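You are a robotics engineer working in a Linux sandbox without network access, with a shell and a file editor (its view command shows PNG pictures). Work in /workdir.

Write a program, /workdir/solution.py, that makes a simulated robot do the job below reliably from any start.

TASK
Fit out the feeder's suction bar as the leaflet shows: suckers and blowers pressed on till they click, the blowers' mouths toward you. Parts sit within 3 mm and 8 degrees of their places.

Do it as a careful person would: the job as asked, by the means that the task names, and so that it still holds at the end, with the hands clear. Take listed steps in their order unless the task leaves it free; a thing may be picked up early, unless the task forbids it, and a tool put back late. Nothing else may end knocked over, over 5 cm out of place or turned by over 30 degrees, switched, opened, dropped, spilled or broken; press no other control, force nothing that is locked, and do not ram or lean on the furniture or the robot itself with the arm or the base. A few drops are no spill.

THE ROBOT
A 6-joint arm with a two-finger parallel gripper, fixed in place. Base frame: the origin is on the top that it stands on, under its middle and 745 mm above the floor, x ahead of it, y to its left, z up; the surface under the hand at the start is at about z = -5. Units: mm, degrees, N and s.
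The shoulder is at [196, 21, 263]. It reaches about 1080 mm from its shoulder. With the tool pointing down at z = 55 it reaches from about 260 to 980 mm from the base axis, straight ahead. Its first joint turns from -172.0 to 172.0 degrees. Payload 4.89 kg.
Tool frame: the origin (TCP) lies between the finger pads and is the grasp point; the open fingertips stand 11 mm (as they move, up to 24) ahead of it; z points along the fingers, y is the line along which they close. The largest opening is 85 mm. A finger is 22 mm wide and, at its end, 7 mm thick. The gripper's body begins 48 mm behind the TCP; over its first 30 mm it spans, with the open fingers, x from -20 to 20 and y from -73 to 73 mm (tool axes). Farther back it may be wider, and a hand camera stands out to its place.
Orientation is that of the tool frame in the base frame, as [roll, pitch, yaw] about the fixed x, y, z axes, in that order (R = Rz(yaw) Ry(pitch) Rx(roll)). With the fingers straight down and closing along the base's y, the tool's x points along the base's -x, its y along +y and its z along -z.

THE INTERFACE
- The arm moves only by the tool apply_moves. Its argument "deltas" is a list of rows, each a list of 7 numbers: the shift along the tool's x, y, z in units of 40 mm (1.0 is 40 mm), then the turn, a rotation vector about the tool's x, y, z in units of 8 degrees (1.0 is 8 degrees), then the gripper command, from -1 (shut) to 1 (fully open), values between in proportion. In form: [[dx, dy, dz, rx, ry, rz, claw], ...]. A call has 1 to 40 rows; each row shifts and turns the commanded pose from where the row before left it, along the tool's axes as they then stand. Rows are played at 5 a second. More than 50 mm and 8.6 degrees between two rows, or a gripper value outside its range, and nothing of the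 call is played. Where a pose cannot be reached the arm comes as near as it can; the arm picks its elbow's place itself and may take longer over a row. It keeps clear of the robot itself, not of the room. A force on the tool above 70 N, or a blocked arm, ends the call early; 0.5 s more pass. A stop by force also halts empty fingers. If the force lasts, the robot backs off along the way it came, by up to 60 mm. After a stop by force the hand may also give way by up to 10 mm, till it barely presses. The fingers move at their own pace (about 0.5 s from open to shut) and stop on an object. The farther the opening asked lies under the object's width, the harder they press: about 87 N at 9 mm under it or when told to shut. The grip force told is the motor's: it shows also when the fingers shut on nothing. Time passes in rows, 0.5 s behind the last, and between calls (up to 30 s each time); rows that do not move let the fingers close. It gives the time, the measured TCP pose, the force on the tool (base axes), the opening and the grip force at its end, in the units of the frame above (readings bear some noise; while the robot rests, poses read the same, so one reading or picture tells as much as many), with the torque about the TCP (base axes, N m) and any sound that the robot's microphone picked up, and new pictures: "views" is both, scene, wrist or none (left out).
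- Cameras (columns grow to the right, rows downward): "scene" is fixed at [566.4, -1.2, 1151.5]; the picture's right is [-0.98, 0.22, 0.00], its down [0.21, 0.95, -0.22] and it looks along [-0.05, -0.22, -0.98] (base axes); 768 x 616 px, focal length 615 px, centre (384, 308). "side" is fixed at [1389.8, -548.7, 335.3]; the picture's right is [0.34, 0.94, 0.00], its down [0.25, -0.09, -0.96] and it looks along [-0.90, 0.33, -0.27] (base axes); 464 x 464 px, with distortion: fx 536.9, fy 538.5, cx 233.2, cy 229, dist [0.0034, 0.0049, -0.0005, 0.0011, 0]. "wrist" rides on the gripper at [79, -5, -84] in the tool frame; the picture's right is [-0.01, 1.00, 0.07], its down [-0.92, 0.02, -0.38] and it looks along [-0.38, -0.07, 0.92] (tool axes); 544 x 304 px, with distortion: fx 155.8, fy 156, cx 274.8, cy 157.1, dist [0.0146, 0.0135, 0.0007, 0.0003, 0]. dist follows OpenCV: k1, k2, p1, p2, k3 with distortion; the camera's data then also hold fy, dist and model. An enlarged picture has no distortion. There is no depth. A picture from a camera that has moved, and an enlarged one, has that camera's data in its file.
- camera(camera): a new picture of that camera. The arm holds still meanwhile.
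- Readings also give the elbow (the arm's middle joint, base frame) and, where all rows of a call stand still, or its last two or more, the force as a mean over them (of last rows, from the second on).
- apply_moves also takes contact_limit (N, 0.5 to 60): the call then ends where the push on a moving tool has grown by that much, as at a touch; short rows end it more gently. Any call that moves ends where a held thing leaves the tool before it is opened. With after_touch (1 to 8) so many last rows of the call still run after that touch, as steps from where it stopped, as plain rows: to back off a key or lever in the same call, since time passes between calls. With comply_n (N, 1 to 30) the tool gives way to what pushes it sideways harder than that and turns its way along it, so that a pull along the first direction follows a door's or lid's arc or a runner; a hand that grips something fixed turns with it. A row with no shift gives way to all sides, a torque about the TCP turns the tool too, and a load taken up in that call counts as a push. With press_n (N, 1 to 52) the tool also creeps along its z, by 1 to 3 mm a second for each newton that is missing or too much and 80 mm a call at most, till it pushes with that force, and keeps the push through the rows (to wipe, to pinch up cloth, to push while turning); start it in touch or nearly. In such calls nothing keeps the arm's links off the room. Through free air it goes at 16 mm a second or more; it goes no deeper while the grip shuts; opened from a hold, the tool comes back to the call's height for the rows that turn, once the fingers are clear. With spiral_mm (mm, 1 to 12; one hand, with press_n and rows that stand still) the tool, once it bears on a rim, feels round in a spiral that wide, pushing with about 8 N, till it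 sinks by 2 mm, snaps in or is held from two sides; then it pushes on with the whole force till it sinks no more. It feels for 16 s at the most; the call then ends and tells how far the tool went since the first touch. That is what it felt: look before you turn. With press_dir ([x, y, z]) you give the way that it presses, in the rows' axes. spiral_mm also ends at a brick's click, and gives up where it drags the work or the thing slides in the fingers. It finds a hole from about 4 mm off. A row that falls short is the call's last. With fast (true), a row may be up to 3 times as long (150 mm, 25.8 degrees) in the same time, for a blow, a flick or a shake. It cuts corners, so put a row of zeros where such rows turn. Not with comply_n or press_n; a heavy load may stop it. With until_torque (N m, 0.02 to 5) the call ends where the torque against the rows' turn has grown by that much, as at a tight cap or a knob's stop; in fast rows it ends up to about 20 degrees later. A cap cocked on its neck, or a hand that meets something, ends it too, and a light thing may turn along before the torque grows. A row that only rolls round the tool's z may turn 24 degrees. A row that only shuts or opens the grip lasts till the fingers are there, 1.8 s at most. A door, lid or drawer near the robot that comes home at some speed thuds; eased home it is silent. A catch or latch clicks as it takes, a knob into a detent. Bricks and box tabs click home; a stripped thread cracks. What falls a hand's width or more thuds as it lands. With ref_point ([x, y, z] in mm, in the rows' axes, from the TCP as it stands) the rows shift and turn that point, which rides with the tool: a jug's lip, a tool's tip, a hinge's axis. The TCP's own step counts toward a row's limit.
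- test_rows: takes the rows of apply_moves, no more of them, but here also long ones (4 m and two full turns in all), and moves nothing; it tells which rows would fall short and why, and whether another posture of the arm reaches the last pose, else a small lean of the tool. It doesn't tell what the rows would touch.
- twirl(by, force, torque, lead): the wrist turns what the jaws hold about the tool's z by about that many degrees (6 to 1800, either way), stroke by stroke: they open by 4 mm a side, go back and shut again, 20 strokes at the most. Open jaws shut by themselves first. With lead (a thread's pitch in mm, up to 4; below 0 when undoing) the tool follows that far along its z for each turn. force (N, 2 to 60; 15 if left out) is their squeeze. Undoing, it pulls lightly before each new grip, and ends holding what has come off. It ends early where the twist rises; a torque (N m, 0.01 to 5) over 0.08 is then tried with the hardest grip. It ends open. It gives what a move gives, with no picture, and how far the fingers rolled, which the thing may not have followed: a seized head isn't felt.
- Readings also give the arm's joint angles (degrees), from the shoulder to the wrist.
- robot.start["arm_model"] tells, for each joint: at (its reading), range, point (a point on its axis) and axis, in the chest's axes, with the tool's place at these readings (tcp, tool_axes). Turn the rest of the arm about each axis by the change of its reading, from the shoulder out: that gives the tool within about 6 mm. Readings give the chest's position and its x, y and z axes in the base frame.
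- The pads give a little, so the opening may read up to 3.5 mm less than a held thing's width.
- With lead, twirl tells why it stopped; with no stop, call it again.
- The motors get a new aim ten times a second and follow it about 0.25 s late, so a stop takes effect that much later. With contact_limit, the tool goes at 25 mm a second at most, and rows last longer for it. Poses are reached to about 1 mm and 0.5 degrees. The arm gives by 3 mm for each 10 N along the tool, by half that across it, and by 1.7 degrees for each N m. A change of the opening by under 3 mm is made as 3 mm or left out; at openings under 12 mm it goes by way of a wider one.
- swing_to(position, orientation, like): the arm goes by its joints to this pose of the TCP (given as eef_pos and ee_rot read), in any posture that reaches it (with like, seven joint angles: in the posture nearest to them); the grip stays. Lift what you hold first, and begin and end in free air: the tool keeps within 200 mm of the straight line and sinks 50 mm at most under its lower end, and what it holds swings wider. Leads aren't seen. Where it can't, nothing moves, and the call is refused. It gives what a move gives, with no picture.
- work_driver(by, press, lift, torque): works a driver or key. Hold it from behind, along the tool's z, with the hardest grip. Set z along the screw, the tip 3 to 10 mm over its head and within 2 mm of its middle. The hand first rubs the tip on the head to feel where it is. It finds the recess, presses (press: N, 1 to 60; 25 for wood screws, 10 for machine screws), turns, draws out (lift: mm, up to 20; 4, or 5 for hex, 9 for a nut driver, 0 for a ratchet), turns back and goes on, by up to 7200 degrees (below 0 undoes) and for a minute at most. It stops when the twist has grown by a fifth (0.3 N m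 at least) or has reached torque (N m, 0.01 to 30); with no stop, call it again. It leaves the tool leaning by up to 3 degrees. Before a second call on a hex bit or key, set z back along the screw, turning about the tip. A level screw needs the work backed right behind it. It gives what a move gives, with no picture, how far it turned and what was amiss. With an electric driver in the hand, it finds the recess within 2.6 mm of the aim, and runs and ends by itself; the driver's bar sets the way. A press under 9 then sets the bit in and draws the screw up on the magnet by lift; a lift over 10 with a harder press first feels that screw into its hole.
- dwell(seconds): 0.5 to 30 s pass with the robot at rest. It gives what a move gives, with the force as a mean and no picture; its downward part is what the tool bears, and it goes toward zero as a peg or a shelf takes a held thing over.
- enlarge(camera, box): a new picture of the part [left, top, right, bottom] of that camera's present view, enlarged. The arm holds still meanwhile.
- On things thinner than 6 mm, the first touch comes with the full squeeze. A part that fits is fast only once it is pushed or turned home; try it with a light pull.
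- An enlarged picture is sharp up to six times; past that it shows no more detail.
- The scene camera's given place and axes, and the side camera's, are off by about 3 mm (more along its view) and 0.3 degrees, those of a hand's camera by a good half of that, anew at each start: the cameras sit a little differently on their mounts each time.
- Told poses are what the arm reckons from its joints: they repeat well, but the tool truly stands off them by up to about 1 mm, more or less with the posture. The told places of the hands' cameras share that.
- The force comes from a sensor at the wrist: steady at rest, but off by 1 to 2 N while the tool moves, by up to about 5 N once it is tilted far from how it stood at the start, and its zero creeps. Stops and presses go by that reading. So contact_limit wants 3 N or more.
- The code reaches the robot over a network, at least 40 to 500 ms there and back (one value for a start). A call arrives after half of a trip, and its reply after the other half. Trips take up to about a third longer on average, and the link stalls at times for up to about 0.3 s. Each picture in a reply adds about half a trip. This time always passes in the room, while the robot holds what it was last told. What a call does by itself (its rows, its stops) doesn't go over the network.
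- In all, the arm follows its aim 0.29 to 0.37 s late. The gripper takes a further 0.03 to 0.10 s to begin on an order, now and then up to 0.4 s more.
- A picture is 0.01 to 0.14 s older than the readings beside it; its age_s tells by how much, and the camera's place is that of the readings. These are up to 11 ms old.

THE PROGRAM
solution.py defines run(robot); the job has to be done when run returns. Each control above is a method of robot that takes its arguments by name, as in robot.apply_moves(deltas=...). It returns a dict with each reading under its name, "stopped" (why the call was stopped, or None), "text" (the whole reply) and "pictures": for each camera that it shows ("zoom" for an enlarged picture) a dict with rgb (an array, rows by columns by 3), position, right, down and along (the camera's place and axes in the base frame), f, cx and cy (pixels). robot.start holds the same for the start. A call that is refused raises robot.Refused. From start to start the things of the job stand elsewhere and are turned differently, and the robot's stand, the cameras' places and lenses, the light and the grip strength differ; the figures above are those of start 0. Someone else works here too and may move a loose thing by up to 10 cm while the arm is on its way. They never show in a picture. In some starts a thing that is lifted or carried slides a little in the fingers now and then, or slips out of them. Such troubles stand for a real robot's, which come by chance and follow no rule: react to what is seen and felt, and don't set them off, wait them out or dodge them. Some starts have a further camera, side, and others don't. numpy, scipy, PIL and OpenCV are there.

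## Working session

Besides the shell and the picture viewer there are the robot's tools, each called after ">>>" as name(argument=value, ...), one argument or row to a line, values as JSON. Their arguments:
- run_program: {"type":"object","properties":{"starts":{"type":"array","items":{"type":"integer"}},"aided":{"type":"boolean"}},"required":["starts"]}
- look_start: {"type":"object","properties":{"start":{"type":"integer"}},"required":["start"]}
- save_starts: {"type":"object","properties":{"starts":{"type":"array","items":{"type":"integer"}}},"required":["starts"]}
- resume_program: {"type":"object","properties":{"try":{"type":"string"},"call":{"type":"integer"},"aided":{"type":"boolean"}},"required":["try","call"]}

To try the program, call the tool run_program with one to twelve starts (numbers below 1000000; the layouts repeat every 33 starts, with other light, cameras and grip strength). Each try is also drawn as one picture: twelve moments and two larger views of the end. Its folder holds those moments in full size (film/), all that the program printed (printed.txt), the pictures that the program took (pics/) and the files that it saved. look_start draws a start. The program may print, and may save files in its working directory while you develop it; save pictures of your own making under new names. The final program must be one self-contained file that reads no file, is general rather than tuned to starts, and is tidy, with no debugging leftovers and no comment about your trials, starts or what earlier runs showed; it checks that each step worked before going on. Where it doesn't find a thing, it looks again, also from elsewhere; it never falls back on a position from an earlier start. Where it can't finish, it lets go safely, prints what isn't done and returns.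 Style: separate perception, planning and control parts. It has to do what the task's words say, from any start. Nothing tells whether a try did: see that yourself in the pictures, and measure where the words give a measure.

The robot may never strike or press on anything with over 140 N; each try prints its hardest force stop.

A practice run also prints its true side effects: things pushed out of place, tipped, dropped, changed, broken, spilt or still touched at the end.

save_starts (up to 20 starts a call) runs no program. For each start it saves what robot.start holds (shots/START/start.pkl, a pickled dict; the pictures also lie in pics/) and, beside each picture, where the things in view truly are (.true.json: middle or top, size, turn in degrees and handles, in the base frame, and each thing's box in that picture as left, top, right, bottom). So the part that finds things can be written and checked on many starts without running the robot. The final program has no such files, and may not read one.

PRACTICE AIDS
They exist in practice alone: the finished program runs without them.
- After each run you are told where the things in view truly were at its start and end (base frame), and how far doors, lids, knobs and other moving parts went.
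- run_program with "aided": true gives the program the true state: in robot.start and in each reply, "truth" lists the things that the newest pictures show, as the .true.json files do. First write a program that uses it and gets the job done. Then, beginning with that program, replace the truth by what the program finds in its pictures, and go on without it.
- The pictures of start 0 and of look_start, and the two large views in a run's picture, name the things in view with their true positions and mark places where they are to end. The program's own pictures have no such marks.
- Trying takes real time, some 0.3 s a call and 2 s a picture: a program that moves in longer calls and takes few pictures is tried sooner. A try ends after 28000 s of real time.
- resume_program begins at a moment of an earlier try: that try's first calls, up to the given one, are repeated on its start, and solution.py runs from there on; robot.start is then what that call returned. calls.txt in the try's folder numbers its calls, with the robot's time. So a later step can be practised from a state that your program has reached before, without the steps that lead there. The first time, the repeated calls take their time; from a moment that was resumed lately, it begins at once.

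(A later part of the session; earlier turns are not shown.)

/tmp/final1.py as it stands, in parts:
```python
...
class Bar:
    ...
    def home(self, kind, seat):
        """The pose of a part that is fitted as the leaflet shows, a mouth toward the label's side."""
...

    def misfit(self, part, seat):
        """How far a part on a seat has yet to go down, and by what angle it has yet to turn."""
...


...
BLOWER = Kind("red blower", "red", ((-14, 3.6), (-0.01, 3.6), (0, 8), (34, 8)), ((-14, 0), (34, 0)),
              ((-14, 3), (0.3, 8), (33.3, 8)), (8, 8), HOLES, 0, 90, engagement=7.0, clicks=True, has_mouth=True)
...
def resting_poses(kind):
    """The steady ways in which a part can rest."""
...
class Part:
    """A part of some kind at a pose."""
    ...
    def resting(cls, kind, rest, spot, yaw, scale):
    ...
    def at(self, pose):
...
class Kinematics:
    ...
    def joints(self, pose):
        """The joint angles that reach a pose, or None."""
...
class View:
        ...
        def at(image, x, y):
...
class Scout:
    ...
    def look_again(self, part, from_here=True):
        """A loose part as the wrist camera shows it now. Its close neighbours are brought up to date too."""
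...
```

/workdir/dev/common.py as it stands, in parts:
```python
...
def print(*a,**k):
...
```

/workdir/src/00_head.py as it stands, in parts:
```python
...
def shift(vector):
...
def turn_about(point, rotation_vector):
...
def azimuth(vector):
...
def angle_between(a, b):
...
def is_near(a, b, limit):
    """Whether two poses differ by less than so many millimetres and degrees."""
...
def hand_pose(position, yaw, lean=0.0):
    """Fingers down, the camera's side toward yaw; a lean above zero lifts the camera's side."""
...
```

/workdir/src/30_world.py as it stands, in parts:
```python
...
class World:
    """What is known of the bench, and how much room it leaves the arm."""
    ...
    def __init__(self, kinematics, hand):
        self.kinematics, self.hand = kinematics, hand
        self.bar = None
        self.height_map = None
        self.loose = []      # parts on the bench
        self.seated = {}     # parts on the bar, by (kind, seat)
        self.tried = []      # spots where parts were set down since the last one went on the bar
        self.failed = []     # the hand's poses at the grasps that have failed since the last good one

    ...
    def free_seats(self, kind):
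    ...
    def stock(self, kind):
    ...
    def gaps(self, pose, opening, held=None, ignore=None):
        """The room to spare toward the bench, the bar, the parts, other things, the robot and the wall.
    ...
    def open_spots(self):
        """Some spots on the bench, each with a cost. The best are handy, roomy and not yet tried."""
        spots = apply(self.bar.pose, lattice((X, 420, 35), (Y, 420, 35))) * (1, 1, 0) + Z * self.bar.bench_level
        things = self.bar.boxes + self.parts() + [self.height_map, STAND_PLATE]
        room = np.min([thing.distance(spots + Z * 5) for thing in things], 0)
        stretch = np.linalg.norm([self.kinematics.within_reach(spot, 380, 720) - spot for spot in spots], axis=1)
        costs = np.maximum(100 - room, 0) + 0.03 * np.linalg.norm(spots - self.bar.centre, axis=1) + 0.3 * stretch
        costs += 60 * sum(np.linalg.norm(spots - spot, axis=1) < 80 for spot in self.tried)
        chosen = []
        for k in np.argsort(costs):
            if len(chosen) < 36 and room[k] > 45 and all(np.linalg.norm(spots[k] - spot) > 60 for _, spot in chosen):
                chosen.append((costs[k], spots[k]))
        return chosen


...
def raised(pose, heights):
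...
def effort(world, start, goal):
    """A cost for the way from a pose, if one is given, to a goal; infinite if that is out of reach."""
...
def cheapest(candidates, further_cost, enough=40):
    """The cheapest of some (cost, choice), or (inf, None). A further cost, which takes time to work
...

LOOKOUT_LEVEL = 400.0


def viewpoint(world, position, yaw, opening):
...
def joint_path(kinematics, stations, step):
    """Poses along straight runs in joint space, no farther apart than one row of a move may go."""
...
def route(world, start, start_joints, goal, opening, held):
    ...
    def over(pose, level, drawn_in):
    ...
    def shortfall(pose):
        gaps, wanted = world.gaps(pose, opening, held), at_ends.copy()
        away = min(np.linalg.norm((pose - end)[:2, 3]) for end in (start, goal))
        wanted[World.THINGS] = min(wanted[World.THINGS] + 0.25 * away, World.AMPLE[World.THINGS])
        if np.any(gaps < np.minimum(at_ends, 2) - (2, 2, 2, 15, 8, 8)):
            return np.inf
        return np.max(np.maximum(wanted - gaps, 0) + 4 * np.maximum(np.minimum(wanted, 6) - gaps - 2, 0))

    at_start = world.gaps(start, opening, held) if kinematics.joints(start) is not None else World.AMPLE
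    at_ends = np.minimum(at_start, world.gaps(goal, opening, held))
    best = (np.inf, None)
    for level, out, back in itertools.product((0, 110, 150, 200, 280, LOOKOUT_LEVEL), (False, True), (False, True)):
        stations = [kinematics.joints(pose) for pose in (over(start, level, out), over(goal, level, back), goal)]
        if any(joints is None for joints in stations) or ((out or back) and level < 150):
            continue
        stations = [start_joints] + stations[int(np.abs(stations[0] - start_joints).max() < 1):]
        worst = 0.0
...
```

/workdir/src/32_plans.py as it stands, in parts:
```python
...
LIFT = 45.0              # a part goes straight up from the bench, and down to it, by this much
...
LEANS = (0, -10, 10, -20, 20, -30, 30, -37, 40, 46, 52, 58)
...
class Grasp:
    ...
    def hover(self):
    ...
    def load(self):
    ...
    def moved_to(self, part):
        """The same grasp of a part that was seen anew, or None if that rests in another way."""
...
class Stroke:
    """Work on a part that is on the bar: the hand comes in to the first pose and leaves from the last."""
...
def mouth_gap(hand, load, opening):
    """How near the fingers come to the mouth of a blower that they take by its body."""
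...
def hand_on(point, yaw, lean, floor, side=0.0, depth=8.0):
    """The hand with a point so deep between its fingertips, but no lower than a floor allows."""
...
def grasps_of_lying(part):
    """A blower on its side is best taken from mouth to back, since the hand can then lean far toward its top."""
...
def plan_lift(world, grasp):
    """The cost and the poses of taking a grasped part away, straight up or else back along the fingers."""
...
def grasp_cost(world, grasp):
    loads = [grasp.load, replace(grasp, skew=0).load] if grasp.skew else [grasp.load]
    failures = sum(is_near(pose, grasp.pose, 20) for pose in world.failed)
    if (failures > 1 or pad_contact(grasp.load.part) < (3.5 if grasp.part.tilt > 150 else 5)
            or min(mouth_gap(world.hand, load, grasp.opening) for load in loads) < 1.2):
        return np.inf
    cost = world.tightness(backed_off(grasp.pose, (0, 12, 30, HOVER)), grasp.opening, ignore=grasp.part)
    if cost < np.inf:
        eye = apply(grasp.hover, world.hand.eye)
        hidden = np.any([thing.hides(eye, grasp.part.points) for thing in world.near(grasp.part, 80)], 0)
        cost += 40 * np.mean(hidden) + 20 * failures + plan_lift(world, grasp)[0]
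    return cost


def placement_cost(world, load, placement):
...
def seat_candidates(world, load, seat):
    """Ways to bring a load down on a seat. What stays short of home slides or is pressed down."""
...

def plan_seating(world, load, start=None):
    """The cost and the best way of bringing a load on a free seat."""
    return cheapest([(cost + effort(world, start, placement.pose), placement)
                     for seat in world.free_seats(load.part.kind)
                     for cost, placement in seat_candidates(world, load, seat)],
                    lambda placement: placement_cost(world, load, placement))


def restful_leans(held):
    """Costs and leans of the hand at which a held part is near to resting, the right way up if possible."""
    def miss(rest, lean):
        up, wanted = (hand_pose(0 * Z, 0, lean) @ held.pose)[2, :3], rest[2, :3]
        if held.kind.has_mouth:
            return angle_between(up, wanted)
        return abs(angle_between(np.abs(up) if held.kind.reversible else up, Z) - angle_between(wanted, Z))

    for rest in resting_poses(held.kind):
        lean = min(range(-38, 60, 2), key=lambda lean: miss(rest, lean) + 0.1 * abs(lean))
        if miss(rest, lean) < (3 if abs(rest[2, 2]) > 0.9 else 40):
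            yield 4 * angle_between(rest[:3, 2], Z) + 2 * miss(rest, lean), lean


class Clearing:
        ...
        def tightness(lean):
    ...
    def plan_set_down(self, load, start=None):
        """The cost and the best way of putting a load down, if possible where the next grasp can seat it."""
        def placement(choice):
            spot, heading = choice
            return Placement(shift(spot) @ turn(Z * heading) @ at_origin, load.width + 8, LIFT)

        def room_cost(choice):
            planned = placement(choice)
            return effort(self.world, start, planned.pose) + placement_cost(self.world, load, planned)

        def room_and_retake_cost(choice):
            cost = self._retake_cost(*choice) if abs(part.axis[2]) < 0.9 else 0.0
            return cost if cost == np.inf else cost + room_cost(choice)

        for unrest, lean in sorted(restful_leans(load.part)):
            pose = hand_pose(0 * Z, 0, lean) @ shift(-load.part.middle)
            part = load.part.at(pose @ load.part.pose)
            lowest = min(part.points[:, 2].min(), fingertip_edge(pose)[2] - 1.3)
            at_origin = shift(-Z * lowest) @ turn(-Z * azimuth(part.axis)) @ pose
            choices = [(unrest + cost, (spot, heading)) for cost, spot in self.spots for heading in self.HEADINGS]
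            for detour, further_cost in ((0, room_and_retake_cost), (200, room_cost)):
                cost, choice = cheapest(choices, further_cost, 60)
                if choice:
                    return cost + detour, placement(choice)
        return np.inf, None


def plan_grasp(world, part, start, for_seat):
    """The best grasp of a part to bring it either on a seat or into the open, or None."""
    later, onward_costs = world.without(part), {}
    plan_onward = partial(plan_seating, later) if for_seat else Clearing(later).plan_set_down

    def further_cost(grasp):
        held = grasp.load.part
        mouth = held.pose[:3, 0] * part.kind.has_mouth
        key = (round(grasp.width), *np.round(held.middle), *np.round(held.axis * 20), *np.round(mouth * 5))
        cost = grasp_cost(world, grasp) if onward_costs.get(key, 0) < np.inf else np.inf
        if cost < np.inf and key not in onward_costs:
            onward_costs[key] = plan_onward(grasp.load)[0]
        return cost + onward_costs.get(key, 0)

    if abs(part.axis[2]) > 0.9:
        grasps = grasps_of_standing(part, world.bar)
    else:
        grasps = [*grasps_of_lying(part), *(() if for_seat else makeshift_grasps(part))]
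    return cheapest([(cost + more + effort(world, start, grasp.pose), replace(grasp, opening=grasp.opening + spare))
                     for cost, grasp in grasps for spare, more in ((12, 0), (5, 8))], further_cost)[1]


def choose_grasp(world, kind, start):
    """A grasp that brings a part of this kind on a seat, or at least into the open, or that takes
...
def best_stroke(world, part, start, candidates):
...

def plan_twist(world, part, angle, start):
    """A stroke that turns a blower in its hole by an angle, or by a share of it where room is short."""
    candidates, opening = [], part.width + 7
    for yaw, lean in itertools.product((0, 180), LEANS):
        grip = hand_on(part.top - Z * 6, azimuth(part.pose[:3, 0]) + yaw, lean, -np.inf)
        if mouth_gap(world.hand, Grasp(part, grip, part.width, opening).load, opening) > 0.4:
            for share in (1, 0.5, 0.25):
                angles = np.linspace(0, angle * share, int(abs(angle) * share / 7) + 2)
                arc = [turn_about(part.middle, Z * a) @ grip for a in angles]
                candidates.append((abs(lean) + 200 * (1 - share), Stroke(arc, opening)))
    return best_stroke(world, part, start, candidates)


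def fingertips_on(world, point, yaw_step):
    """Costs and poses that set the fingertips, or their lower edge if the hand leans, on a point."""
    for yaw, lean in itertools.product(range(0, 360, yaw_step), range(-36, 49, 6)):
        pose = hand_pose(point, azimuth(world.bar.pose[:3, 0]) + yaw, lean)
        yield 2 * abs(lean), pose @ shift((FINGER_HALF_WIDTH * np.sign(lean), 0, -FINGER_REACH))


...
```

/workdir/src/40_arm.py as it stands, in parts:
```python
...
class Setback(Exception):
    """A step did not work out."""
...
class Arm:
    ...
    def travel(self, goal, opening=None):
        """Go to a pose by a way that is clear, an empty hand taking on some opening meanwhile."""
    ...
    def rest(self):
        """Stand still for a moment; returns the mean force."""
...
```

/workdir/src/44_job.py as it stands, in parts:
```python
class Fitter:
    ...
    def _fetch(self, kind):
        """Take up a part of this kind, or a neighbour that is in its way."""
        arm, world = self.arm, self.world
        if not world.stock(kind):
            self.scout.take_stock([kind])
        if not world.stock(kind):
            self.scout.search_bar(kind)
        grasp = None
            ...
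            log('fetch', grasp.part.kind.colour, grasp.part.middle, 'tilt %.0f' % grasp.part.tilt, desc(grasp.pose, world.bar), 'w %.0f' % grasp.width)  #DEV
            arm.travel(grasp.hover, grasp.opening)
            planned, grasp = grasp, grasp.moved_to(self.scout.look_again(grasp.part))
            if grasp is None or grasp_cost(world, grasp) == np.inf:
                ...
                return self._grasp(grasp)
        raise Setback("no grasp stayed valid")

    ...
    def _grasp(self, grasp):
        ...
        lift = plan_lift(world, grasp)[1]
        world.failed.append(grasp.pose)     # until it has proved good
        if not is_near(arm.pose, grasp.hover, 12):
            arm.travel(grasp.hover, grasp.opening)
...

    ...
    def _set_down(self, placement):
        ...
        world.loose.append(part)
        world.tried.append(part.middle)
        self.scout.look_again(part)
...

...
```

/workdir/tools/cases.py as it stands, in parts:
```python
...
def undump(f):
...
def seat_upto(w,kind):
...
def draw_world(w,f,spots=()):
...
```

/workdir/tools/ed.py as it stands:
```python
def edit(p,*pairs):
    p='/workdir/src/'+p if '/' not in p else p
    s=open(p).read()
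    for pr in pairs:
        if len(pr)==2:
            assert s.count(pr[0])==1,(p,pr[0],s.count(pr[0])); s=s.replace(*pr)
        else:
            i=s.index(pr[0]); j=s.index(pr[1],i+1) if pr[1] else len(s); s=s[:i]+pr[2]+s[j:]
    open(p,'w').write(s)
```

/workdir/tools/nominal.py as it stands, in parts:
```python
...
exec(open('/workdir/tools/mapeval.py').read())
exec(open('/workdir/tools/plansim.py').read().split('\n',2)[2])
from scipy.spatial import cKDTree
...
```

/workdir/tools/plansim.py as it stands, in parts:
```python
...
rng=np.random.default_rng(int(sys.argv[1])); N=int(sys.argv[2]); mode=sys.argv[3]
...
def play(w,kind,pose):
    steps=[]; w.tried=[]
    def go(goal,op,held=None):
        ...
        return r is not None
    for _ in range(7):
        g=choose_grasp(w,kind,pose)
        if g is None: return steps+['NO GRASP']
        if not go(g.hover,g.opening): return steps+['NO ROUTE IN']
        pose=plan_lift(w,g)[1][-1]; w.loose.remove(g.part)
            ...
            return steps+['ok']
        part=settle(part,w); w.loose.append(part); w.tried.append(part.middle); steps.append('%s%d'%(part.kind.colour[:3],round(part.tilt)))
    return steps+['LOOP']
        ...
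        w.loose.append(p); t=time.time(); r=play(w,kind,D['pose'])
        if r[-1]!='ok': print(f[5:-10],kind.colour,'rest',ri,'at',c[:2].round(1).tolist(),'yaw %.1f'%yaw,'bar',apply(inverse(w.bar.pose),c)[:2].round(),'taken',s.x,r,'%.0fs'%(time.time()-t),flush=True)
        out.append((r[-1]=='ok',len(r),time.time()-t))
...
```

```bash
cd /workdir && cat > /tmp/tw2.py <<'E'
import sys,json; sys.argv=['x','0','0','red']
exec(open('tools/plansim.py').read().split("if __name__")[0])
np.set_printoptions(precision=0,suppress=True,linewidth=200)
w,D=undump('/tmp/dl/L01/dump1.pkl'); print(D['start']['arm_model']['range'])
kind=BLOWER; seat_upto(w,kind); w.loose=[]; s=kind.seats[0]
w.seated[kind,kind.seats[1]]=Part(kind,w.bar.home(kind,kind.seats[1]),w.bar.scale)
for ri in (0,1,2):
    p=Part.resting(kind,resting_poses(kind)[ri],np.r_[450,-100,w.bar.bench_level],0,w.bar.scale); print('rest',ri,p.tilt)
    for c,g in grasps_of_lying(p):
        if g.pose[:3,2]@p.axis<-0.7:
            out={}
            for c2,pl in seat_candidates(w,g.load,s):
                c2+=placement_cost(w,g.load,pl)
                if c2<np.inf:
                    a=round(w.bar.misfit(g.load.part.at(pl.pose@g.load.part.pose),s)[1]); out[a]=min(out.get(a,999),round(c2))
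            print('  w %.0f dot %.2f'%(g.width,g.pose[:3,2]@p.axis),dict(sorted(out.items())))
lim=w.kinematics.limits.copy(); w.kinematics.limits[2]=5,175
for r,z in ((260,55),(280,55),(301,95),(301,150),(330,95),(350,95)):
    pose=hand_pose((r,0,z),90); print(r,z,w.kinematics.joints(pose),[round(w.gaps(hand_pose((r*.9,r*.43,z),y),23)[4]) for y in range(0,360,30)])
E
export OMP_NUM_THREADS=1; timeout 550 python3 /tmp/tw2.py
```

```text
[[-170.0, 170.0], [-95.0, 112.0], [0.0, 0.0], [2.0, 164.0], [-66.0, 273.0], [-170.0, 170.0], [-175.0, 175.0]]
rest 0 90.0
  w 33 dot -0.72 {8: 94}
  w 33 dot -0.79 {-127: 156, -7: 83, 0: 42, 8: 72}
  w 33 dot -0.85 {-127: 103, -22: 54, -7: 56, 0: 27}
  w 16 dot -0.72 {}
  w 16 dot -0.79 {}
  w 16 dot -0.85 {-97: 179, -82: 121}
rest 1 90.0
  w 33 dot -0.72 {}
  w 33 dot -0.79 {-173: 83, -158: 65, 172: 72}
  w 33 dot -0.85 {-173: 56, -158: 77, 172: 57}
  w 16 dot -0.72 {}
  w 16 dot -0.79 {}
  w 16 dot -0.85 {97: 179, 112: 121}
rest 2 61.999999999999986
  w 16 dot -0.74 {}
  w 16 dot -0.85 {15: 112, 90: 104}
  w 16 dot -0.91 {15: 99, 75: 97}
  w 16 dot -0.74 {}
  w 16 dot -0.85 {15: 112, 90: 104}
  w 16 dot -0.93 {15: 93, 30: 99, 75: 88}
  w 16 dot -0.96 {15: 97, 30: 90}
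  w 16 dot -0.98 {}
  w 16 dot -1.00 {}
  w 16 dot -0.74 {30: 146, 90: 100}
  w 16 dot -0.85 {0: 75, 15: 75, 30: 91, 75: 79, 90: 66}
  w 16 dot -0.91 {0: 43, 15: 60, 30: 66, 45: 83, 60: 83, 75: 62}
  w 16 dot -0.74 {}
  w 16 dot -0.85 {0: 75, 15: 75, 30: 91, 75: 79, 90: 66}
  w 16 dot -0.93 {-15: 88, 0: 48, 15: 57, 30: 63, 75: 57}
  w 16 dot -0.96 {0: 44, 15: 56, 30: 58}
  w 16 dot -0.98 {}
  w 16 dot -1.00 {}
  w 16 dot -0.74 {30: 112, 45: 95, 60: 95, 75: 95, 90: 66, 105: 95}
  w 16 dot -0.85 {-15: 89, 0: 43, 15: 58, 30: 61, 45: 65, 60: 65, 75: 63, 90: 53}
  w 16 dot -0.91 {-30: 92, -15: 59, 0: 22, 15: 52, 30: 51, 45: 51, 60: 51, 75: 49, 90: 73}
  w 16 dot -0.74 {105: 101}
  w 16 dot -0.85 {-15: 89, 0: 43, 15: 58, 30: 61, 75: 63, 90: 53}
  w 16 dot -0.93 {-30: 86, -15: 56, 0: 20, 15: 50, 30: 48, 75: 45}
  w 16 dot -0.96 {-15: 77, 0: 16, 15: 47, 30: 43}
  w 16 dot -0.98 {}
  w 16 dot -1.00 {}
260 55 [-42.   2. 173. 175.  90.  48.] [-100, -76, -76, -76, -76, -76, -76, -76, -76, -76, -76, -76]
280 55 [-38.   4. 169. 174.  90.  52.] [-100, -57, -57, -57, -57, -57, -57, -57, -57, -57, -57, -57]
301 95 [-34. -13. 163. 150.  90.  56.] [-100, -12, -12, -12, -12, -12, -12, -12, -12, -12, -12, -12]
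301 150 [-34. -29. 157. 128.  90.  56.] [-100, 20, 20, 20, 20, 20, 19, 20, 20, 20, 20, 20]
330 95 [-30.  -6. 159. 153.  90.  60.] [-100, 14, 14, 14, 14, 14, 14, 14, 14, 14, 14, 14]
350 95 [-28.  -2. 156. 153.  90.  62.] [-100, 20, 20, 20, 20, 20, 20, 20, 20, 20, 20, 20]
```

```bash
cd /workdir && python3 - <<'E'
exec(open('/workdir/tools/ed.py').read())
edit('32_plans.py',
('def plan_seating(','def restful_leans(','''def plan_seating(world, load, start=None):
    """The cost and the best way of bringing a load on a free seat, where it can then be turned as it belongs."""
    def further_cost(placement):
        cost, part = placement_cost(world, load, placement), load.part.at(placement.pose @ load.part.pose)
        return cost if cost == np.inf or can_twist(world, part, world.bar.misfit(part, placement.seat)[1]) else np.inf

    return cheapest([(cost + effort(world, start, placement.pose), placement)
                     for seat in world.free_seats(load.part.kind)
                     for cost, placement in seat_candidates(world, load, seat)], further_cost)


'''),
('def plan_twist(','def fingertips_on(','''def twists(world, part, angle, step):
    """Costs and strokes that turn a blower in its hole by an angle, in steps of at most so many degrees."""
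    opening, angles = part.width + 7, np.linspace(0, angle, int(abs(angle) / step) + 2)
    for lean, yaw in itertools.product(LEANS, (0, 180)):
        grip = hand_on(part.top - Z * 6, azimuth(part.pose[:3, 0]) + yaw, lean, -np.inf)
        if mouth_gap(world.hand, Grasp(part, grip, part.width, opening).load, opening) > 0.4:
            yield abs(lean), Stroke([turn_about(part.middle, Z * a) @ grip for a in angles], opening)


def can_twist(world, part, angle):
    return abs(angle) < 1 or any(world.tightness(stroke.poses, stroke.opening) < np.inf
                                 for _, stroke in twists(world, part, angle, 30))


def plan_twist(world, part, angle, start):
    """A stroke that turns a blower in its hole by an angle, or by a share of it where room is short."""
    return best_stroke(world, part, start, [(cost + 200 * (1 - share), stroke) for share in (1, 0.5, 0.25)
                                            for cost, stroke in twists(world, part, angle * share, 7)])


'''))
E
export OMP_NUM_THREADS=1; sed -i "s/if r\[-1\]!='ok': print/if r[-1]!='ok' or len(r)>4 or len(sys.argv)==5: print/" tools/plansim.py; timeout 570 python3 tools/plansim.py 3 12 red /tmp/dl/L01/dump1.pkl;  cat /tmp/ps0 /tmp/ps1
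```

```text
dl/L01 red rest 0 at [428.1, -113.3] yaw 155.9 bar [201. -79.] taken 75 ['red90', 'ok'] 39s
dl/L01 red rest 0 at [421.4, -105.8] yaw 211.2 bar [191. -78.] taken -75 ['red90', 'tw', 'ok'] 36s
dl/L01 red rest 1 at [480.4, -240.1] yaw 107.4 bar [ 324. -140.] taken -75 ['tw', 'ok'] 3s
dl/L01 red rest 0 at [436.2, 177.6] yaw 278.4 bar [ 16. 146.] taken 75 ['tw', 'ok'] 3s
dl/L01 red rest 0 at [-41.8, 390.5] yaw 74.6 bar [-484.   -8.] taken -75 ['red90', 'tw', 'ok'] 27s
dl/L01 red rest 0 at [-48.4, 401.6] yaw 36.8 bar [-497.   -4.] taken 75 ['red90', 'ok'] 21s
dl/L01 red rest 0 at [381.1, -73.0] yaw 99.1 bar [139. -79.] taken 75 ['red90', 'ok'] 19s
dl/L01 red rest 0 at [366.8, 123.5] yaw 331.6 bar [-1. 59.] taken 75 ['tw', 'ok'] 2s
dl/L01 red rest 0 at [-42.8, 425.5] yaw 224.5 bar [-508.   18.] taken -75 ['red90', 'tw', 'ok'] 18s
dl/L01 red rest 1 at [191.6, 238.9] yaw 77.0 bar [-209.   31.] taken -75 ['red90', 'tw', 'ok'] 8s
dl/L01 red rest 0 at [318.0, 11.5] yaw 76.9 bar [ 36. -57.] taken -75 ['NO GRASP'] 1s
dl/L01 red rest 1 at [108.0, 252.6] yaw 212.3 bar [-281.  -14.] taken 75 ['red90', 'red90', 'red90', 'red90', 'red90', 'red90', 'red90', 'LOOP'] 116s
dl/L01 ok 0.83 steps 2.8 time 24
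dl/L00 ok 1.00 steps 2.2 time 9
dl/L01 red rest 1 at [598.9, -130.3] yaw 101.5 bar [341.  21.] taken 75 ['tw', 'NO TWIST'] 2s
dl/L01 red rest 1 at [620.7, -108.0] yaw 318.8 bar [343.  52.] taken 75 ['red90', 'tw', 'NO TWIST'] 15s
dl/L01 ok 0.60 steps 2.4 time 14
dl/L02 ok 1.00 steps 2.2 time 16
dl/L03 ok 1.00 steps 1.8 time 7
dl/L04 ok 1.00 steps 2.4 time 19
dl/L05 ok 1.00 steps 2.2 time 11
dl/L06 ok 1.00 steps 2.6 time 15
dl/L07 ok 1.00 steps 2.6 time 9
dl/L08 ok 1.00 steps 2.2 time 23
dl/L09 red rest 1 at [127.7, 389.6] yaw 98.4 bar [147. -47.] taken -75 ['NO GRASP'] 1s
dl/L09 ok 0.80 steps 1.8 time 10
dl/L10 ok 1.00 steps 2.6 time 21
dl/L11 ok 1.00 steps 2.2 time 12
dl/L12 ok 1.00 steps 2.2 time 10
dl/L13 ok 1.00 steps 2.2 time 19
dl/L14 ok 1.00 steps 2.2 time 10
dl/L15 ok 1.00 steps 2.2 time 22
dl/L16 ok 1.00 steps 2.8 time 16
dl/L17 ok 1.00 steps 2.2 time 19
dl/L18 ok 1.00 steps 2.2 time 11
dl/L19 ok 1.00 steps 2.6 time 19
dl/L20 ok 1.00 steps 2.2 time 16
dl/L21 ok 1.00 steps 2.6 time 10
dl/L22 ok 1.00 steps 2.4 time 8
dl/L23 red rest 0 at [349.9, 878.5] yaw 314.9 bar [ 342. -122.] taken 75 ['NO GRASP'] 0s
dl/L23 ok 0.80 steps 2.0 time 9
dl/L24 ok 1.00 steps 1.6 time 3
dl/L25 ok 1.00 steps 2.2 time 13
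dl/L26 ok 1.00 steps 2.8 time 22
dl/L27 ok 1.00 steps 2.2 time 20
dl/L28 ok 1.00 steps 2.0 time 11
dl/L29 ok 1.00 steps 2.6 time 8
dl/L30 ok 1.00 steps 2.0 time 14
dl/L31 ok 1.00 steps 2.6 time 21
dl/L32 ok 1.00 steps 2.2 time 14
```

```bash
cd /workdir && cat > /tmp/rs.py <<'E'
import sys,os
__name__='x'
exec(open('/workdir/tools/mapeval.py').read())
from collections import defaultdict
R=defaultdict(list)
for f in sorted(glob.glob('runs/*/dump1.pkl')):
    s=int(re.search(r'_start(\d+)',f).group(1)); D=pickle.load(open(f,'rb'))
    R[s%33].append((s,sorted((int(t[1][0,3]),'LR'[int(t[1][2,1]>0)]) for t in D['loose'] if 'red' in t[0])))
for l in sorted(R):
    if len({s for s,_ in R[l]})>1 or l==1: print(l,' | '.join('%d:'%s+','.join('%d%s'%b for b in bs) for s,bs in dict(R[l]).items()))
E
python3 /tmp/rs.py; python3 - <<'E'
exec(open('/workdir/tools/ld.py').read())
print([r[2,:3].round(2) for r in resting_poses(BLOWER)])
E
```

```text
0 33:478R,542R | 66:476R,539R | 132:477R,542R | 165:477R,543R
1 1:341R,498R | 34:340R,495R | 67:342R,499R | 100:342R,498R
2 35:281R,291R | 68:283R,292R | 101:281R,294R | 134:285R,293R
3 36:312R,742R | 69:306R,740R | 102:312R,740R
4 37:211R,550R | 70:211R,549R
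5 38:600R,676R | 71:605R,678R
6 39:424R,464R | 72:424R,464R | 138:425R,461R | 171:424R,463R
7 40:359R,491R | 73:359R,491R
8 41:491R,556R | 74:494R,551R
9 42:-138R,92R | 75:-140R,92R
10 43:410R,481R | 76:412R,482R
11 44:507R,534R | 77:505R,536R
12 45:603R,840R | 78:604R,842R | 144:601R,839R | 177:601R,840R
13 13:-105R,123R | 79:-106R,126R | 145:-108R,122R
14 47:457R,763R | 80:458R,763R
15 48:1018L | 81:390R,727R
16 16:72R,154R | 82:72R,154R
18 18:364R,468R | 84:358R,468R
19 19:476R,565R | 52:477R,566R | 85:478R,560R | 151:477R,564R | 184:478R,559R | 217:477R,563R | 250:473R,564R
26 26:256R,536R | 356:253R,539R
[array([0.12, 0.99, 0.  ]), array([ 0.12, -0.99,  0.  ]), array([-0.88,  0.  ,  0.47]), array([-0.,  0., -1.])]
```

```bash
cd /workdir && python3 - <<'E'
exec(open('/workdir/tools/ed.py').read())
edit('30_world.py',
('# spots where parts were set down since the last one went on the bar','# parts as they were set down since the last one went on the bar'),
('np.linalg.norm(spots - spot, axis=1) < 80 for spot in self.tried','np.linalg.norm(spots - part.middle, axis=1) < 80 for part in self.tried'))
edit('32_plans.py',
('''def restful_leans(held):
    """Costs and leans of the hand at which a held part is near to resting, the right way up if possible."""
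''','''def restful_leans(held, tried):
    """Costs and leans of the hand at which a held part is near to resting. The right way up is best,
    and any other way gets dearer each time that it is tried."""
'''),
('''            yield 4 * angle_between(rest[:3, 2], Z) + 2 * miss(rest, lean), lean
''','''            tilt = angle_between(rest[:3, 2], Z)
            yield tilt * (4 + sum(abs(part.tilt - tilt) < 14 for part in tried)) + 2 * miss(rest, lean), lean
'''),
('restful_leans(load.part))','restful_leans(load.part, self.world.tried))'),
('''for spare, more in ((12, 0), (5, 8))], further_cost)[1]''','''for spare, more in ((12, 0), (5, 8))],
                    further_cost, 200 if len(world.tried) > 1 else 40)[1]'''))
edit('44_job.py',('world.tried.append(part.middle)','world.tried.append(part)'))
edit('/workdir/tools/plansim.py',('w.tried.append(part.middle)','w.tried.append(part)'),('for _ in range(7):','for _ in range(10):'))
E
cat > /tmp/r1.py <<'E'
import sys,json; K=int(sys.argv[1]); sys.argv=['x','0','0','red']
exec(open('tools/plansim.py').read().split("if __name__")[0])
for c,yaw in (((108,252),212),((599,-130),101),((620,-108),319),((436,177),278))[K::2]:
  w,D=undump('/tmp/dl/L01/dump1.pkl')
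  kind=BLOWER; seat_upto(w,kind); w.loose=[]
  s=kind.seats[1]; w.seated[kind,s]=Part(kind,w.bar.home(kind,s),w.bar.scale)
  p=Part.resting(kind,resting_poses(kind)[1],np.r_[c,w.bar.bench_level],yaw,w.bar.scale); w.loose=[p]
  t=time.time(); r=play(w,kind,D['pose']); print(r,'%.0f s'%(time.time()-t),flush=True)
E
export OMP_NUM_THREADS=1; timeout 570 python3 /tmp/r1.py 0 & timeout 570 python3 /tmp/r1.py 1; wait
```

```text
['red90', 'red90', 'red90', 'red62', 'ok'] 74 s
['red90', 'red90', 'red90', 'red90', 'red62', 'ok'] 92 s
['red90', 'red90', 'red90', 'red62', 'ok'] 65 s
['red90', 'red90', 'red90', 'red90', 'red62', 'ok'] 87 s
```

```bash
cd /workdir && export OMP_NUM_THREADS=1; F=(/tmp/dl/*/dump1.pkl); (python3 tools/plansim.py 11 10 drop "${F[@]:0:16}" > /tmp/ps0 2>&1;  python3 tools/plansim.py 12 8 up "${F[@]:0:16}" > /tmp/pu0 2>&1; python3 tools/plansim.py 13 4 red "${F[@]:0:16}" > /tmp/pr0 2>&1) & (python3 tools/plansim.py 21 10 drop "${F[@]:16}" > /tmp/ps1 2>&1;  python3 tools/plansim.py 22 8 up "${F[@]:16}" > /tmp/pu1 2>&1; python3 tools/plansim.py 23 4 red "${F[@]:16}" > /tmp/pr1 2>&1); wait
```

```text
Still running in the background as job /tmp/bash_jobs.1000/dc8f20d1e205 (pid 14533).
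```

```bash
sleep 570; cat /tmp/ps0 /tmp/ps1 | grep -c " ok "
```

```text
29
```

```bash
sleep 560; cat /tmp/ps0 /tmp/ps1 | grep -v " ok [01]" | cut -c4-; echo UP; cat /tmp/pu0 /tmp/pu1 | grep -v " ok [01]"| cut -c4-; echo RED;  cat /tmp/pr0 /tmp/pr1 | grep -v " ok [01]"| cut -c4-; cat /tmp/pr0 /tmp/pr1 | grep -c " ok "
```

```text
L01 brass rest 1 at [182.7, 152.6] yaw 146.4 bar [-159.  -40.] taken 125 ['NO GRASP'] 0s
L02 steel rest 1 at [261.3, -551.1] yaw 89.5 bar [-15.  32.] taken 25 ['NO GRASP'] 1s
L04 steel rest 1 at [189.6, -56.9] yaw 303.1 bar [ 255. -209.] taken -25 ['NO GRASP'] 0s
L04 black rest 2 at [257.4, -245.5] yaw 327.3 bar [153. -36.] taken -125 ['NO GRASP'] 5s
L09 brass rest 1 at [70.0, 602.4] yaw 352.7 bar [-73. -51.] taken 125 ['blu0', 'NO GRASP'] 6s
L09 black rest 1 at [123.7, 900.6] yaw 337.0 bar [-349.   74.] taken -125 ['NO GRASP'] 1s
L10 steel rest 1 at [145.1, -272.2] yaw 286.7 bar [-218. -158.] taken -25 ['bla0', 'NO GRASP'] 6s
L13 steel rest 1 at [-111.8, -368.4] yaw 214.7 bar [338. 137.] taken -25 ['red90', 'NO GRASP'] 15s
L17 steel rest 1 at [481.9, -298.4] yaw 153.0 bar [26. 29.] taken -25 ['bla0', 'NO GRASP'] 6s
L19 brass rest 1 at [554.9, -286.4] yaw 255.7 bar [ -0. 112.] taken 125 ['NO GRASP'] 5s
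L19 brass rest 1 at [1000.6, -67.5] yaw 176.8 bar [-469.  -53.] taken 125 ['bla0', 'NO GRASP'] 5s
L20 blue rest 2 at [414.2, -141.6] yaw 234.7 bar [68. 41.] taken -25 ['red90', 'NO GRASP'] 37s
L21 red rest 1 at [431.1, -252.7] yaw 125.3 bar [ 66. -40.] taken -75 ['NO GRASP'] 1s
L22 steel rest 1 at [351.4, -377.3] yaw 259.0 bar [ 24. -36.] taken -25 ['NO GRASP'] 2s
L23 brass rest 1 at [239.3, 703.6] yaw 3.8 bar [172.  -4.] taken 125 ['bla0', 'blu0', 'NO GRASP'] 10s
L23 brass rest 1 at [359.0, 906.6] yaw 321.8 bar [ 370. -132.] taken 125 ['NO GRASP'] 1s
L24 brass rest 1 at [880.1, 174.6] yaw 289.5 bar [339. 263.] taken -125 ['ste0', 'NO GRASP'] 6s
L25 red rest 1 at [443.0, -414.1] yaw 168.2 bar [-54.  35.] taken 75 ['NO GRASP'] 2s
L32 steel rest 1 at [285.7, -488.6] yaw 241.8 bar [ 28. -32.] taken -25 ['NO GRASP'] 2s
L32 blue rest 1 at [345.8, -453.3] yaw 211.6 bar [-2. 31.] taken 25 ['NO GRASP'] 1s
L32 red rest 2 at [190.8, -268.9] yaw 42.5 bar [-199. -107.] taken 75 ['NO ROUTE IN'] 1s
UP
L05 black rest 0 at [782.6, -574.5] yaw 282.0 bar [ 380. -161.] taken 125 ['NO GRASP'] 5s
L15 black rest 0 at [933.8, 13.9] yaw 121.3 bar [211. 338.] taken 125 ['blu0', 'NO GRASP'] 21s
RED
L04 red rest 0 at [189.3, -58.9] yaw 34.4 bar [ 255. -207.] taken 75 ['NO GRASP'] 0s
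L13 red rest 0 at [-166.4, -348.9] yaw 135.7 bar [393. 157.] taken 75 ['NO ROUTE IN'] 9s
L13 red rest 0 at [-135.2, -431.5] yaw 187.9 bar [316. 200.] taken 75 ['NO ROUTE IN'] 12s
L13 red rest 1 at [114.6, -412.5] yaw 308.4 bar [137.  25.] taken 75 ['NO GRASP'] 2s
L23 red rest 1 at [200.5, 817.5] yaw 348.0 bar [288.  30.] taken -75 ['NO GRASP'] 1s
27
```

```bash
cd /workdir && python3 - <<'E'
exec(open('/workdir/tools/ed.py').read())
edit('44_job.py',
('''        world.failed.append(grasp.pose)     # until it has proved good
''',''),
('''            arm.travel(grasp.hover, grasp.opening)
            planned, grasp = grasp,''','''        raise Setback("no grasp stayed valid")''','''            planned = grasp
            try:
                arm.travel(planned.hover, planned.opening)
                grasp = planned.moved_to(self.scout.look_again(planned.part))
                if grasp is None or grasp_cost(world, grasp) == np.inf:
                    grasp = None
                elif is_near(planned.pose, grasp.pose, 8):
                    return self._grasp(grasp)
            except Setback:
                world.failed.append(planned.pose)
                raise
'''))
edit('/workdir/tools/plansim.py',
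("if not go(g.hover,g.opening): return steps+['NO ROUTE IN']","p0=pose\n        if not go(g.hover,g.opening): steps+=['NO ROUTE IN']; w.failed.append(g.pose); pose=p0; continue\n        w.failed=[]"),('w.tried=[]','w.tried=[]; w.failed=[]'))
E
cat > /tmp/r1.py <<'E'
import sys,json; sys.argv=['x','0','0','red']
exec(open('tools/plansim.py').read().split("if __name__")[0])
for L,ri,c,yaw in ((13,0,(-166.4,-348.9),135.7),(13,0,(-135.2,-431.5),187.9),(32,2,(190.8,-268.9),42.5)):
  w,D=undump('/tmp/dl/L%02d/dump1.pkl'%L)
  kind=BLOWER; seat_upto(w,kind); w.loose=[]
  s=kind.seats[1]; w.seated[kind,s]=Part(kind,w.bar.home(kind,s),w.bar.scale)
  p=Part.resting(kind,resting_poses(kind)[ri],np.r_[c,w.bar.bench_level],yaw,w.bar.scale); w.loose=[p]
  g=choose_grasp(w,kind,D['pose']); print(D['pose'][:3,3],w.gaps(D['pose'],g.opening),w.kinematics.joints(g.hover),w.gaps(g.hover,g.opening))
  t=time.time(); r=play(w,kind,D['pose']); print(r,'%.0f s'%(time.time()-t),flush=True)
E
export OMP_NUM_THREADS=1; timeout 570 python3 /tmp/r1.py;  cat /tmp/pr0 /tmp/pr1 | grep -v " ok [01]"| cut -c4-
```

```text
[ 125.4 -612.4  399.3] [14. 14. 14. 35. 20. 14.] [-107.66   36.54  130.64  156.3   141.18  -76.13] [14.   14.   14.   17.16  5.26 14.  ]
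['NO ROUTE IN', 'NO ROUTE IN', 'NO GRASP'] 19 s
[ 125.4 -612.4  399.3] [14. 14. 14. 35. 20. 14.] [-107.62   41.97  136.11  202.12  130.48 -124.5 ] [14.   14.   14.   32.21 15.03 14.  ]
['NO ROUTE IN', 'NO ROUTE IN', 'NO ROUTE ON'] 42 s
[ 484.5 -443.3  399.3] [14. 14. 14. 35. 20. 14.] [-40.57  34.11 150.62 175.95 141.47 -78.84] [14.   14.   14.   35.    1.55 14.  ]
['NO ROUTE IN', 'NO ROUTE IN', 'red62', 'ok'] 24 s
L04 red rest 0 at [189.3, -58.9] yaw 34.4 bar [ 255. -207.] taken 75 ['NO GRASP'] 0s
L13 red rest 0 at [-166.4, -348.9] yaw 135.7 bar [393. 157.] taken 75 ['NO ROUTE IN'] 9s
L13 red rest 0 at [-135.2, -431.5] yaw 187.9 bar [316. 200.] taken 75 ['NO ROUTE IN'] 12s
L13 red rest 1 at [114.6, -412.5] yaw 308.4 bar [137.  25.] taken 75 ['NO GRASP'] 2s
L23 red rest 1 at [200.5, 817.5] yaw 348.0 bar [288.  30.] taken -75 ['NO GRASP'] 1s
```

```bash
cd /workdir && cat > /tmp/r1.py <<'E'
import sys,json; sys.argv=['x','0','0','red']
exec(open('tools/plansim.py').read().split("if __name__")[0])
np.set_printoptions(precision=0,suppress=True,linewidth=200)
for L,ri,c,yaw in ((32,2,(190.8,-268.9),42.5),(13,0,(-166.4,-348.9),135.7),(13,0,(-135.2,-431.5),187.9),):
  w,D=undump('/tmp/dl/L%02d/dump1.pkl'%L); draw_world(w,'/tmp/w.png'); print([p.middle for p in w.stock(BLOWER)])
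  kind=BLOWER; seat_upto(w,kind); w.loose=[]
  s=kind.seats[1]; w.seated[kind,s]=Part(kind,w.bar.home(kind,s),w.bar.scale)
  p=Part.resting(kind,resting_poses(kind)[ri],np.r_[c,w.bar.bench_level],yaw,w.bar.scale); w.loose=[p]
  g=choose_grasp(w,kind,D['pose']); print(g.hover[:3,3],g.hover[:3,2]*100)
  for h in (0,30,60,100,150,200,300): print('  up',h,w.gaps(shift(Z*h)@g.hover,g.opening),w.kinematics.joints(shift(Z*h)@g.hover),' back',w.gaps(g.hover@shift(-Z*h),g.opening))
E
export OMP_NUM_THREADS=1; timeout 570 python3 /tmp/r1.py
```

```text
[array([ 467., -543.,    7.]), array([ 265., -605.,    7.])]
[ 238. -225.   60.] [-58. -53. -62.]
  up 0 [14. 14. 14. 35.  2. 14.] [-41.  34. 151. 176. 141. -79.]  back [14. 14. 14. 35.  2. 14.]
  up 30 [14. 14. 14. 35.  2. 14.] [-41.  26. 151. 168. 141. -79.]  back [14. 14. 14. 35. -7. 14.]
  up 60 [14. 14. 14. 35.  2. 14.] [-41.  17. 151. 160. 141. -79.]  back [ 14.  14.  14.  35. -14.  14.]
  up 100 [14. 14. 14. 35.  2. 14.] [-41.   7. 150. 148. 141. -79.]  back [ 14.  14.  14.  35. -19.  14.]
  up 150 [14. 14. 14. 35.  2. 14.] [-41.  -4. 147. 134. 141. -79.]  back [ 14.  14.  14.  35. -19.  14.]
  up 200 [14. 14. 14. 35.  2. 14.] [-41. -13. 143. 122. 141. -79.]  back [ 14.  14.  14.  35. -15.  14.]
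  up 300 [14. 14. 14. 35.  2. 14.] [-41. -23. 132. 101. 141. -79.]  back [14. 14. 14. 35. -2. 14.]
[array([ 139., -361.,    3.]), array([-116., -397.,    3.])]
[-116. -374.   54.] [-71.  35. -62.]
  up 0 [14. 14. 14. 17.  5. 14.] [-108.   37.  131.  156.  141.  -76.]  back [14. 14. 14. 17.  5. 14.]
  up 30 [14. 14. 14. 35. -6. 14.] [-108.   31.  131.  151.  141.  -76.]  back [14. 14. 14. 35.  4. 14.]
  up 60 [14. 14. 14. 35. -7. 14.] [-108.   26.  131.  146.  141.  -76.]  back [14. 14. 14. 35. -1. 14.]
  up 100 [14. 14. 14. 35. -7. 14.] [-108.   20.  130.  139.  141.  -76.]  back [14. 14. 14. 35. -5. 14.]
  up 150 [14. 14. 14. 35. -7. 14.] [-108.   13.  128.  130.  141.  -76.]  back [14. 14. 14. 35. -8. 14.]
  up 200 [14. 14. 14. 35. -7. 14.] [-108.    7.  125.  121.  141.  -76.]  back [14. 14. 14. 35. -9. 14.]
  up 300 [14. 14. 14. 35. -7. 14.] [-108.   -2.  117.  104.  141.  -76.]  back [14. 14. 14. 35. -5. 14.]
[array([ 139., -361.,    3.]), array([-116., -397.,    3.])]
[-102. -435.   60.] [-71. -10. -69.]
  up 0 [14. 14. 14. 32. 15. 14.] [-108.   42.  136.  202.  130. -124.]  back [14. 14. 14. 32. 15. 14.]
  up 30 [14. 14. 14. 35.  4. 14.] [-108.   36.  137.  197.  130. -124.]  back [14. 14. 14. 35. 18. 14.]
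  up 60 [14. 14. 14. 35. -7. 14.] [-108.   30.  137.  192.  130. -124.]  back [14. 14. 14. 35. 18. 14.]
  up 100 [14. 14. 14. 35. -7. 14.] [-108.   23.  137.  184.  130. -124.]  back [14. 14. 14. 35. 20. 14.]
  up 150 [14. 14. 14. 35. -7. 14.] [-108.   14.  136.  174.  130. -124.]  back [14. 14. 14. 35. 20. 14.]
  up 200 [14. 14. 14. 35. -7. 14.] [-108.    6.  134.  164.  130. -124.]  back [14. 14. 14. 35. 20. 14.]
  up 300 [14. 14. 14. 35. -7. 14.] [-108.   -5.  126.  145.  130. -124.]  back [14. 14. 14. 35. 20. 14.]
```

View /tmp/w.png

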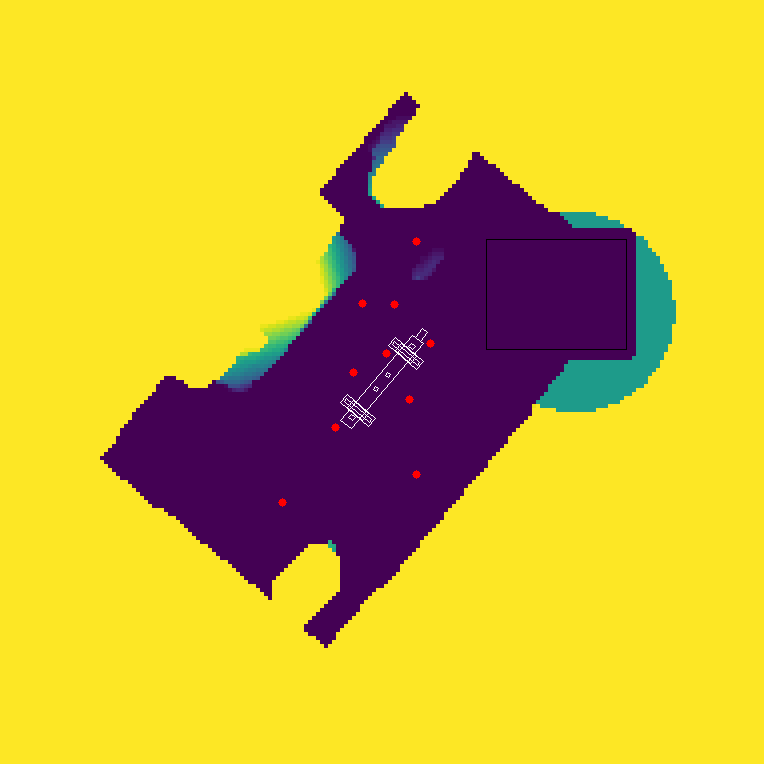

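```bash
cd /workdir && python3 - <<'E'
exec(open('/workdir/tools/ed.py').read())
edit('32_plans.py',
('''        cost += 40 * np.mean(hidden) + 20 * failures + plan_lift(world, grasp)[0]
''','''        overhead = min(0.3 * world.tightness(raised(grasp.hover, [2 * LIFT]), grasp.opening), 60)
        cost += 40 * np.mean(hidden) + 20 * failures + overhead + plan_lift(world, grasp)[0]
'''))
E
cat > /tmp/r1.py <<'E'
import sys,json; K=int(sys.argv[1]); sys.argv=['x',str(K),'0','red']
exec(open('tools/plansim.py').read().split("if __name__")[0])
for L,ri,c,yaw in [((13,0,(-166.4,-348.9),135.7),(13,0,(-135.2,-431.5),187.9))[K]]+[(13,0,np.round(np.array((-116,-410))+rng.normal(0,25,2)),int(rng.uniform(0,360))) for _ in range(9)]:
  w,D=undump('/tmp/dl/L%02d/dump1.pkl'%L)
  kind=BLOWER; seat_upto(w,kind); w.loose=[]
  s=kind.seats[1]; w.seated[kind,s]=Part(kind,w.bar.home(kind,s),w.bar.scale)
  p=Part.resting(kind,resting_poses(kind)[ri],np.r_[c,w.bar.bench_level],yaw,w.bar.scale); w.loose=[p]
  t=time.time(); r=play(w,kind,D['pose']); print(c,yaw,r,'%.0f s'%(time.time()-t),flush=True)
E
export OMP_NUM_THREADS=1; timeout 570 python3 /tmp/r1.py 0 & timeout 570 python3 /tmp/r1.py 1; wait
```

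```text
(-166.4, -348.9) 135.7 ['NO ROUTE IN', 'NO ROUTE IN', 'NO GRASP'] 18 s
[-113. -413.] 14 ['NO GRASP'] 1 s
(-135.2, -431.5) 187.9 ['NO ROUTE ON'] 20 s
[-113. -423.] 328 ['tw', 'ok'] 2 s
[ -83. -386.] 195 ['NO GRASP'] 1 s
[-148. -426.] 0 ['ok'] 2 s
[-107. -389.] 51 ['red62', 'ok'] 17 s
[-174. -415.] 262 ['NO ROUTE ON'] 13 s
[-134. -424.] 194 ['NO GRASP'] 1 s
[-106. -384.] 10 ['NO GRASP'] 1 s
[ -82. -427.] 232 ['red90', 'ok'] 16 s
[ -93. -408.] 358 ['ok'] 2 s
[-149. -387.] 152 ['red90', 'tw', 'ok'] 23 s
[-129. -395.] 197 ['NO GRASP'] 1 s
[-109. -409.] 193 ['NO GRASP'] 1 s
[-134. -414.] 109 ['red90', 'ok'] 21 s
[-101. -409.] 145 ['red90', 'ok'] 22 s
[-136. -416.] 270 ['red90', 'ok'] 17 s
[-123. -378.] 353 ['ok'] 1 s
[-184. -457.] 194 ['NO ROUTE IN', 'NO ROUTE IN', 'NO GRASP'] 22 s
```

```bash
cd /workdir && python3 - <<'E'
exec(open('/workdir/tools/ed.py').read())
edit('32_plans.py',
('''        overhead = min(0.3 * world.tightness(raised(grasp.hover, [2 * LIFT]), grasp.opening), 60)
        cost += 40 * np.mean(hidden) + 20 * failures + overhead + plan_lift(world, grasp)[0]
''','''        cost += 40 * np.mean(hidden) + 20 * failures + plan_lift(world, grasp)[0]
'''))
edit('30_world.py',
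('''    at_start = world.gaps(start, opening, held) if''',None,'''    def best_way(ends):
        """The best of the ways that pass over these ends."""
        best = (np.inf, None)
        for level, *drawn_in in itertools.product(TRAVEL_LEVELS, *[(False, True)] * len(ends)):
            stations = [kinematics.joints(over(end, level, drawn)) for end, drawn in zip(ends, drawn_in)]
            stations.append(kinematics.joints(goal))
            if any(joints is None for joints in stations) or (any(drawn_in) and level < 150):
                continue
            stations = [start_joints] + stations[int(np.abs(stations[0] - start_joints).max() < 1):]
            worst = 0.0
            for pose in joint_path(kinematics, stations, 16):
                worst = max(worst, shortfall(pose))
                if worst >= best[0] - 2:
                    break
            else:
                best = (worst, joint_path(kinematics, stations, 40 if held is None else 30))
                if best[0] < 3:
                    break
        return best[1]

    at_start = world.gaps(start, opening, held) if kinematics.joints(start) is not None else World.AMPLE
    at_ends = np.minimum(at_start, world.gaps(goal, opening, held))
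    return best_way([start, goal]) or best_way([start]) or best_way([goal])


'''),
('''LOOKOUT_LEVEL = 400.0
''','''LOOKOUT_LEVEL = 400.0
TRAVEL_LEVELS = (0, 110, 150, 200, 280, LOOKOUT_LEVEL)
'''))
E
cat > /tmp/r1.py <<'E'
import sys,json; K=int(sys.argv[1]); sys.argv=['x',str(K),'0','red']
exec(open('tools/plansim.py').read().split("if __name__")[0])
for L,ri,c,yaw in ((13,0,(-166.4,-348.9),135.7),(13,0,(-135.2,-431.5),187.9),(13,0,(-174,-415),262),(13,0,(-184,-457),194),(32,2,(190.8,-268.9),42.5))[K::2]:
  w,D=undump('/tmp/dl/L%02d/dump1.pkl'%L)
  kind=BLOWER; seat_upto(w,kind); w.loose=[]
  s=kind.seats[1]; w.seated[kind,s]=Part(kind,w.bar.home(kind,s),w.bar.scale)
  p=Part.resting(kind,resting_poses(kind)[ri],np.r_[c,w.bar.bench_level],yaw,w.bar.scale); w.loose=[p]
  t=time.time(); r=play(w,kind,D['pose']); print(c,yaw,r,'%.0f s'%(time.time()-t),flush=True)
E
export OMP_NUM_THREADS=1; timeout 570 python3 /tmp/r1.py 0 & timeout 570 python3 /tmp/r1.py 1; wait
```

```text
(-166.4, -348.9) 135.7 ['NO ROUTE IN', 'NO ROUTE IN', 'NO GRASP'] 19 s
(-174, -415) 262 ['red90', 'ok'] 15 s
(-135.2, -431.5) 187.9 ['NO ROUTE IN', 'NO ROUTE IN', 'red90', 'ok'] 44 s
(190.8, -268.9) 42.5 ['NO ROUTE IN', 'NO ROUTE IN', 'red62', 'ok'] 25 s
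(-184, -457) 194 ['NO ROUTE IN', 'NO ROUTE IN', 'NO GRASP'] 21 s
```

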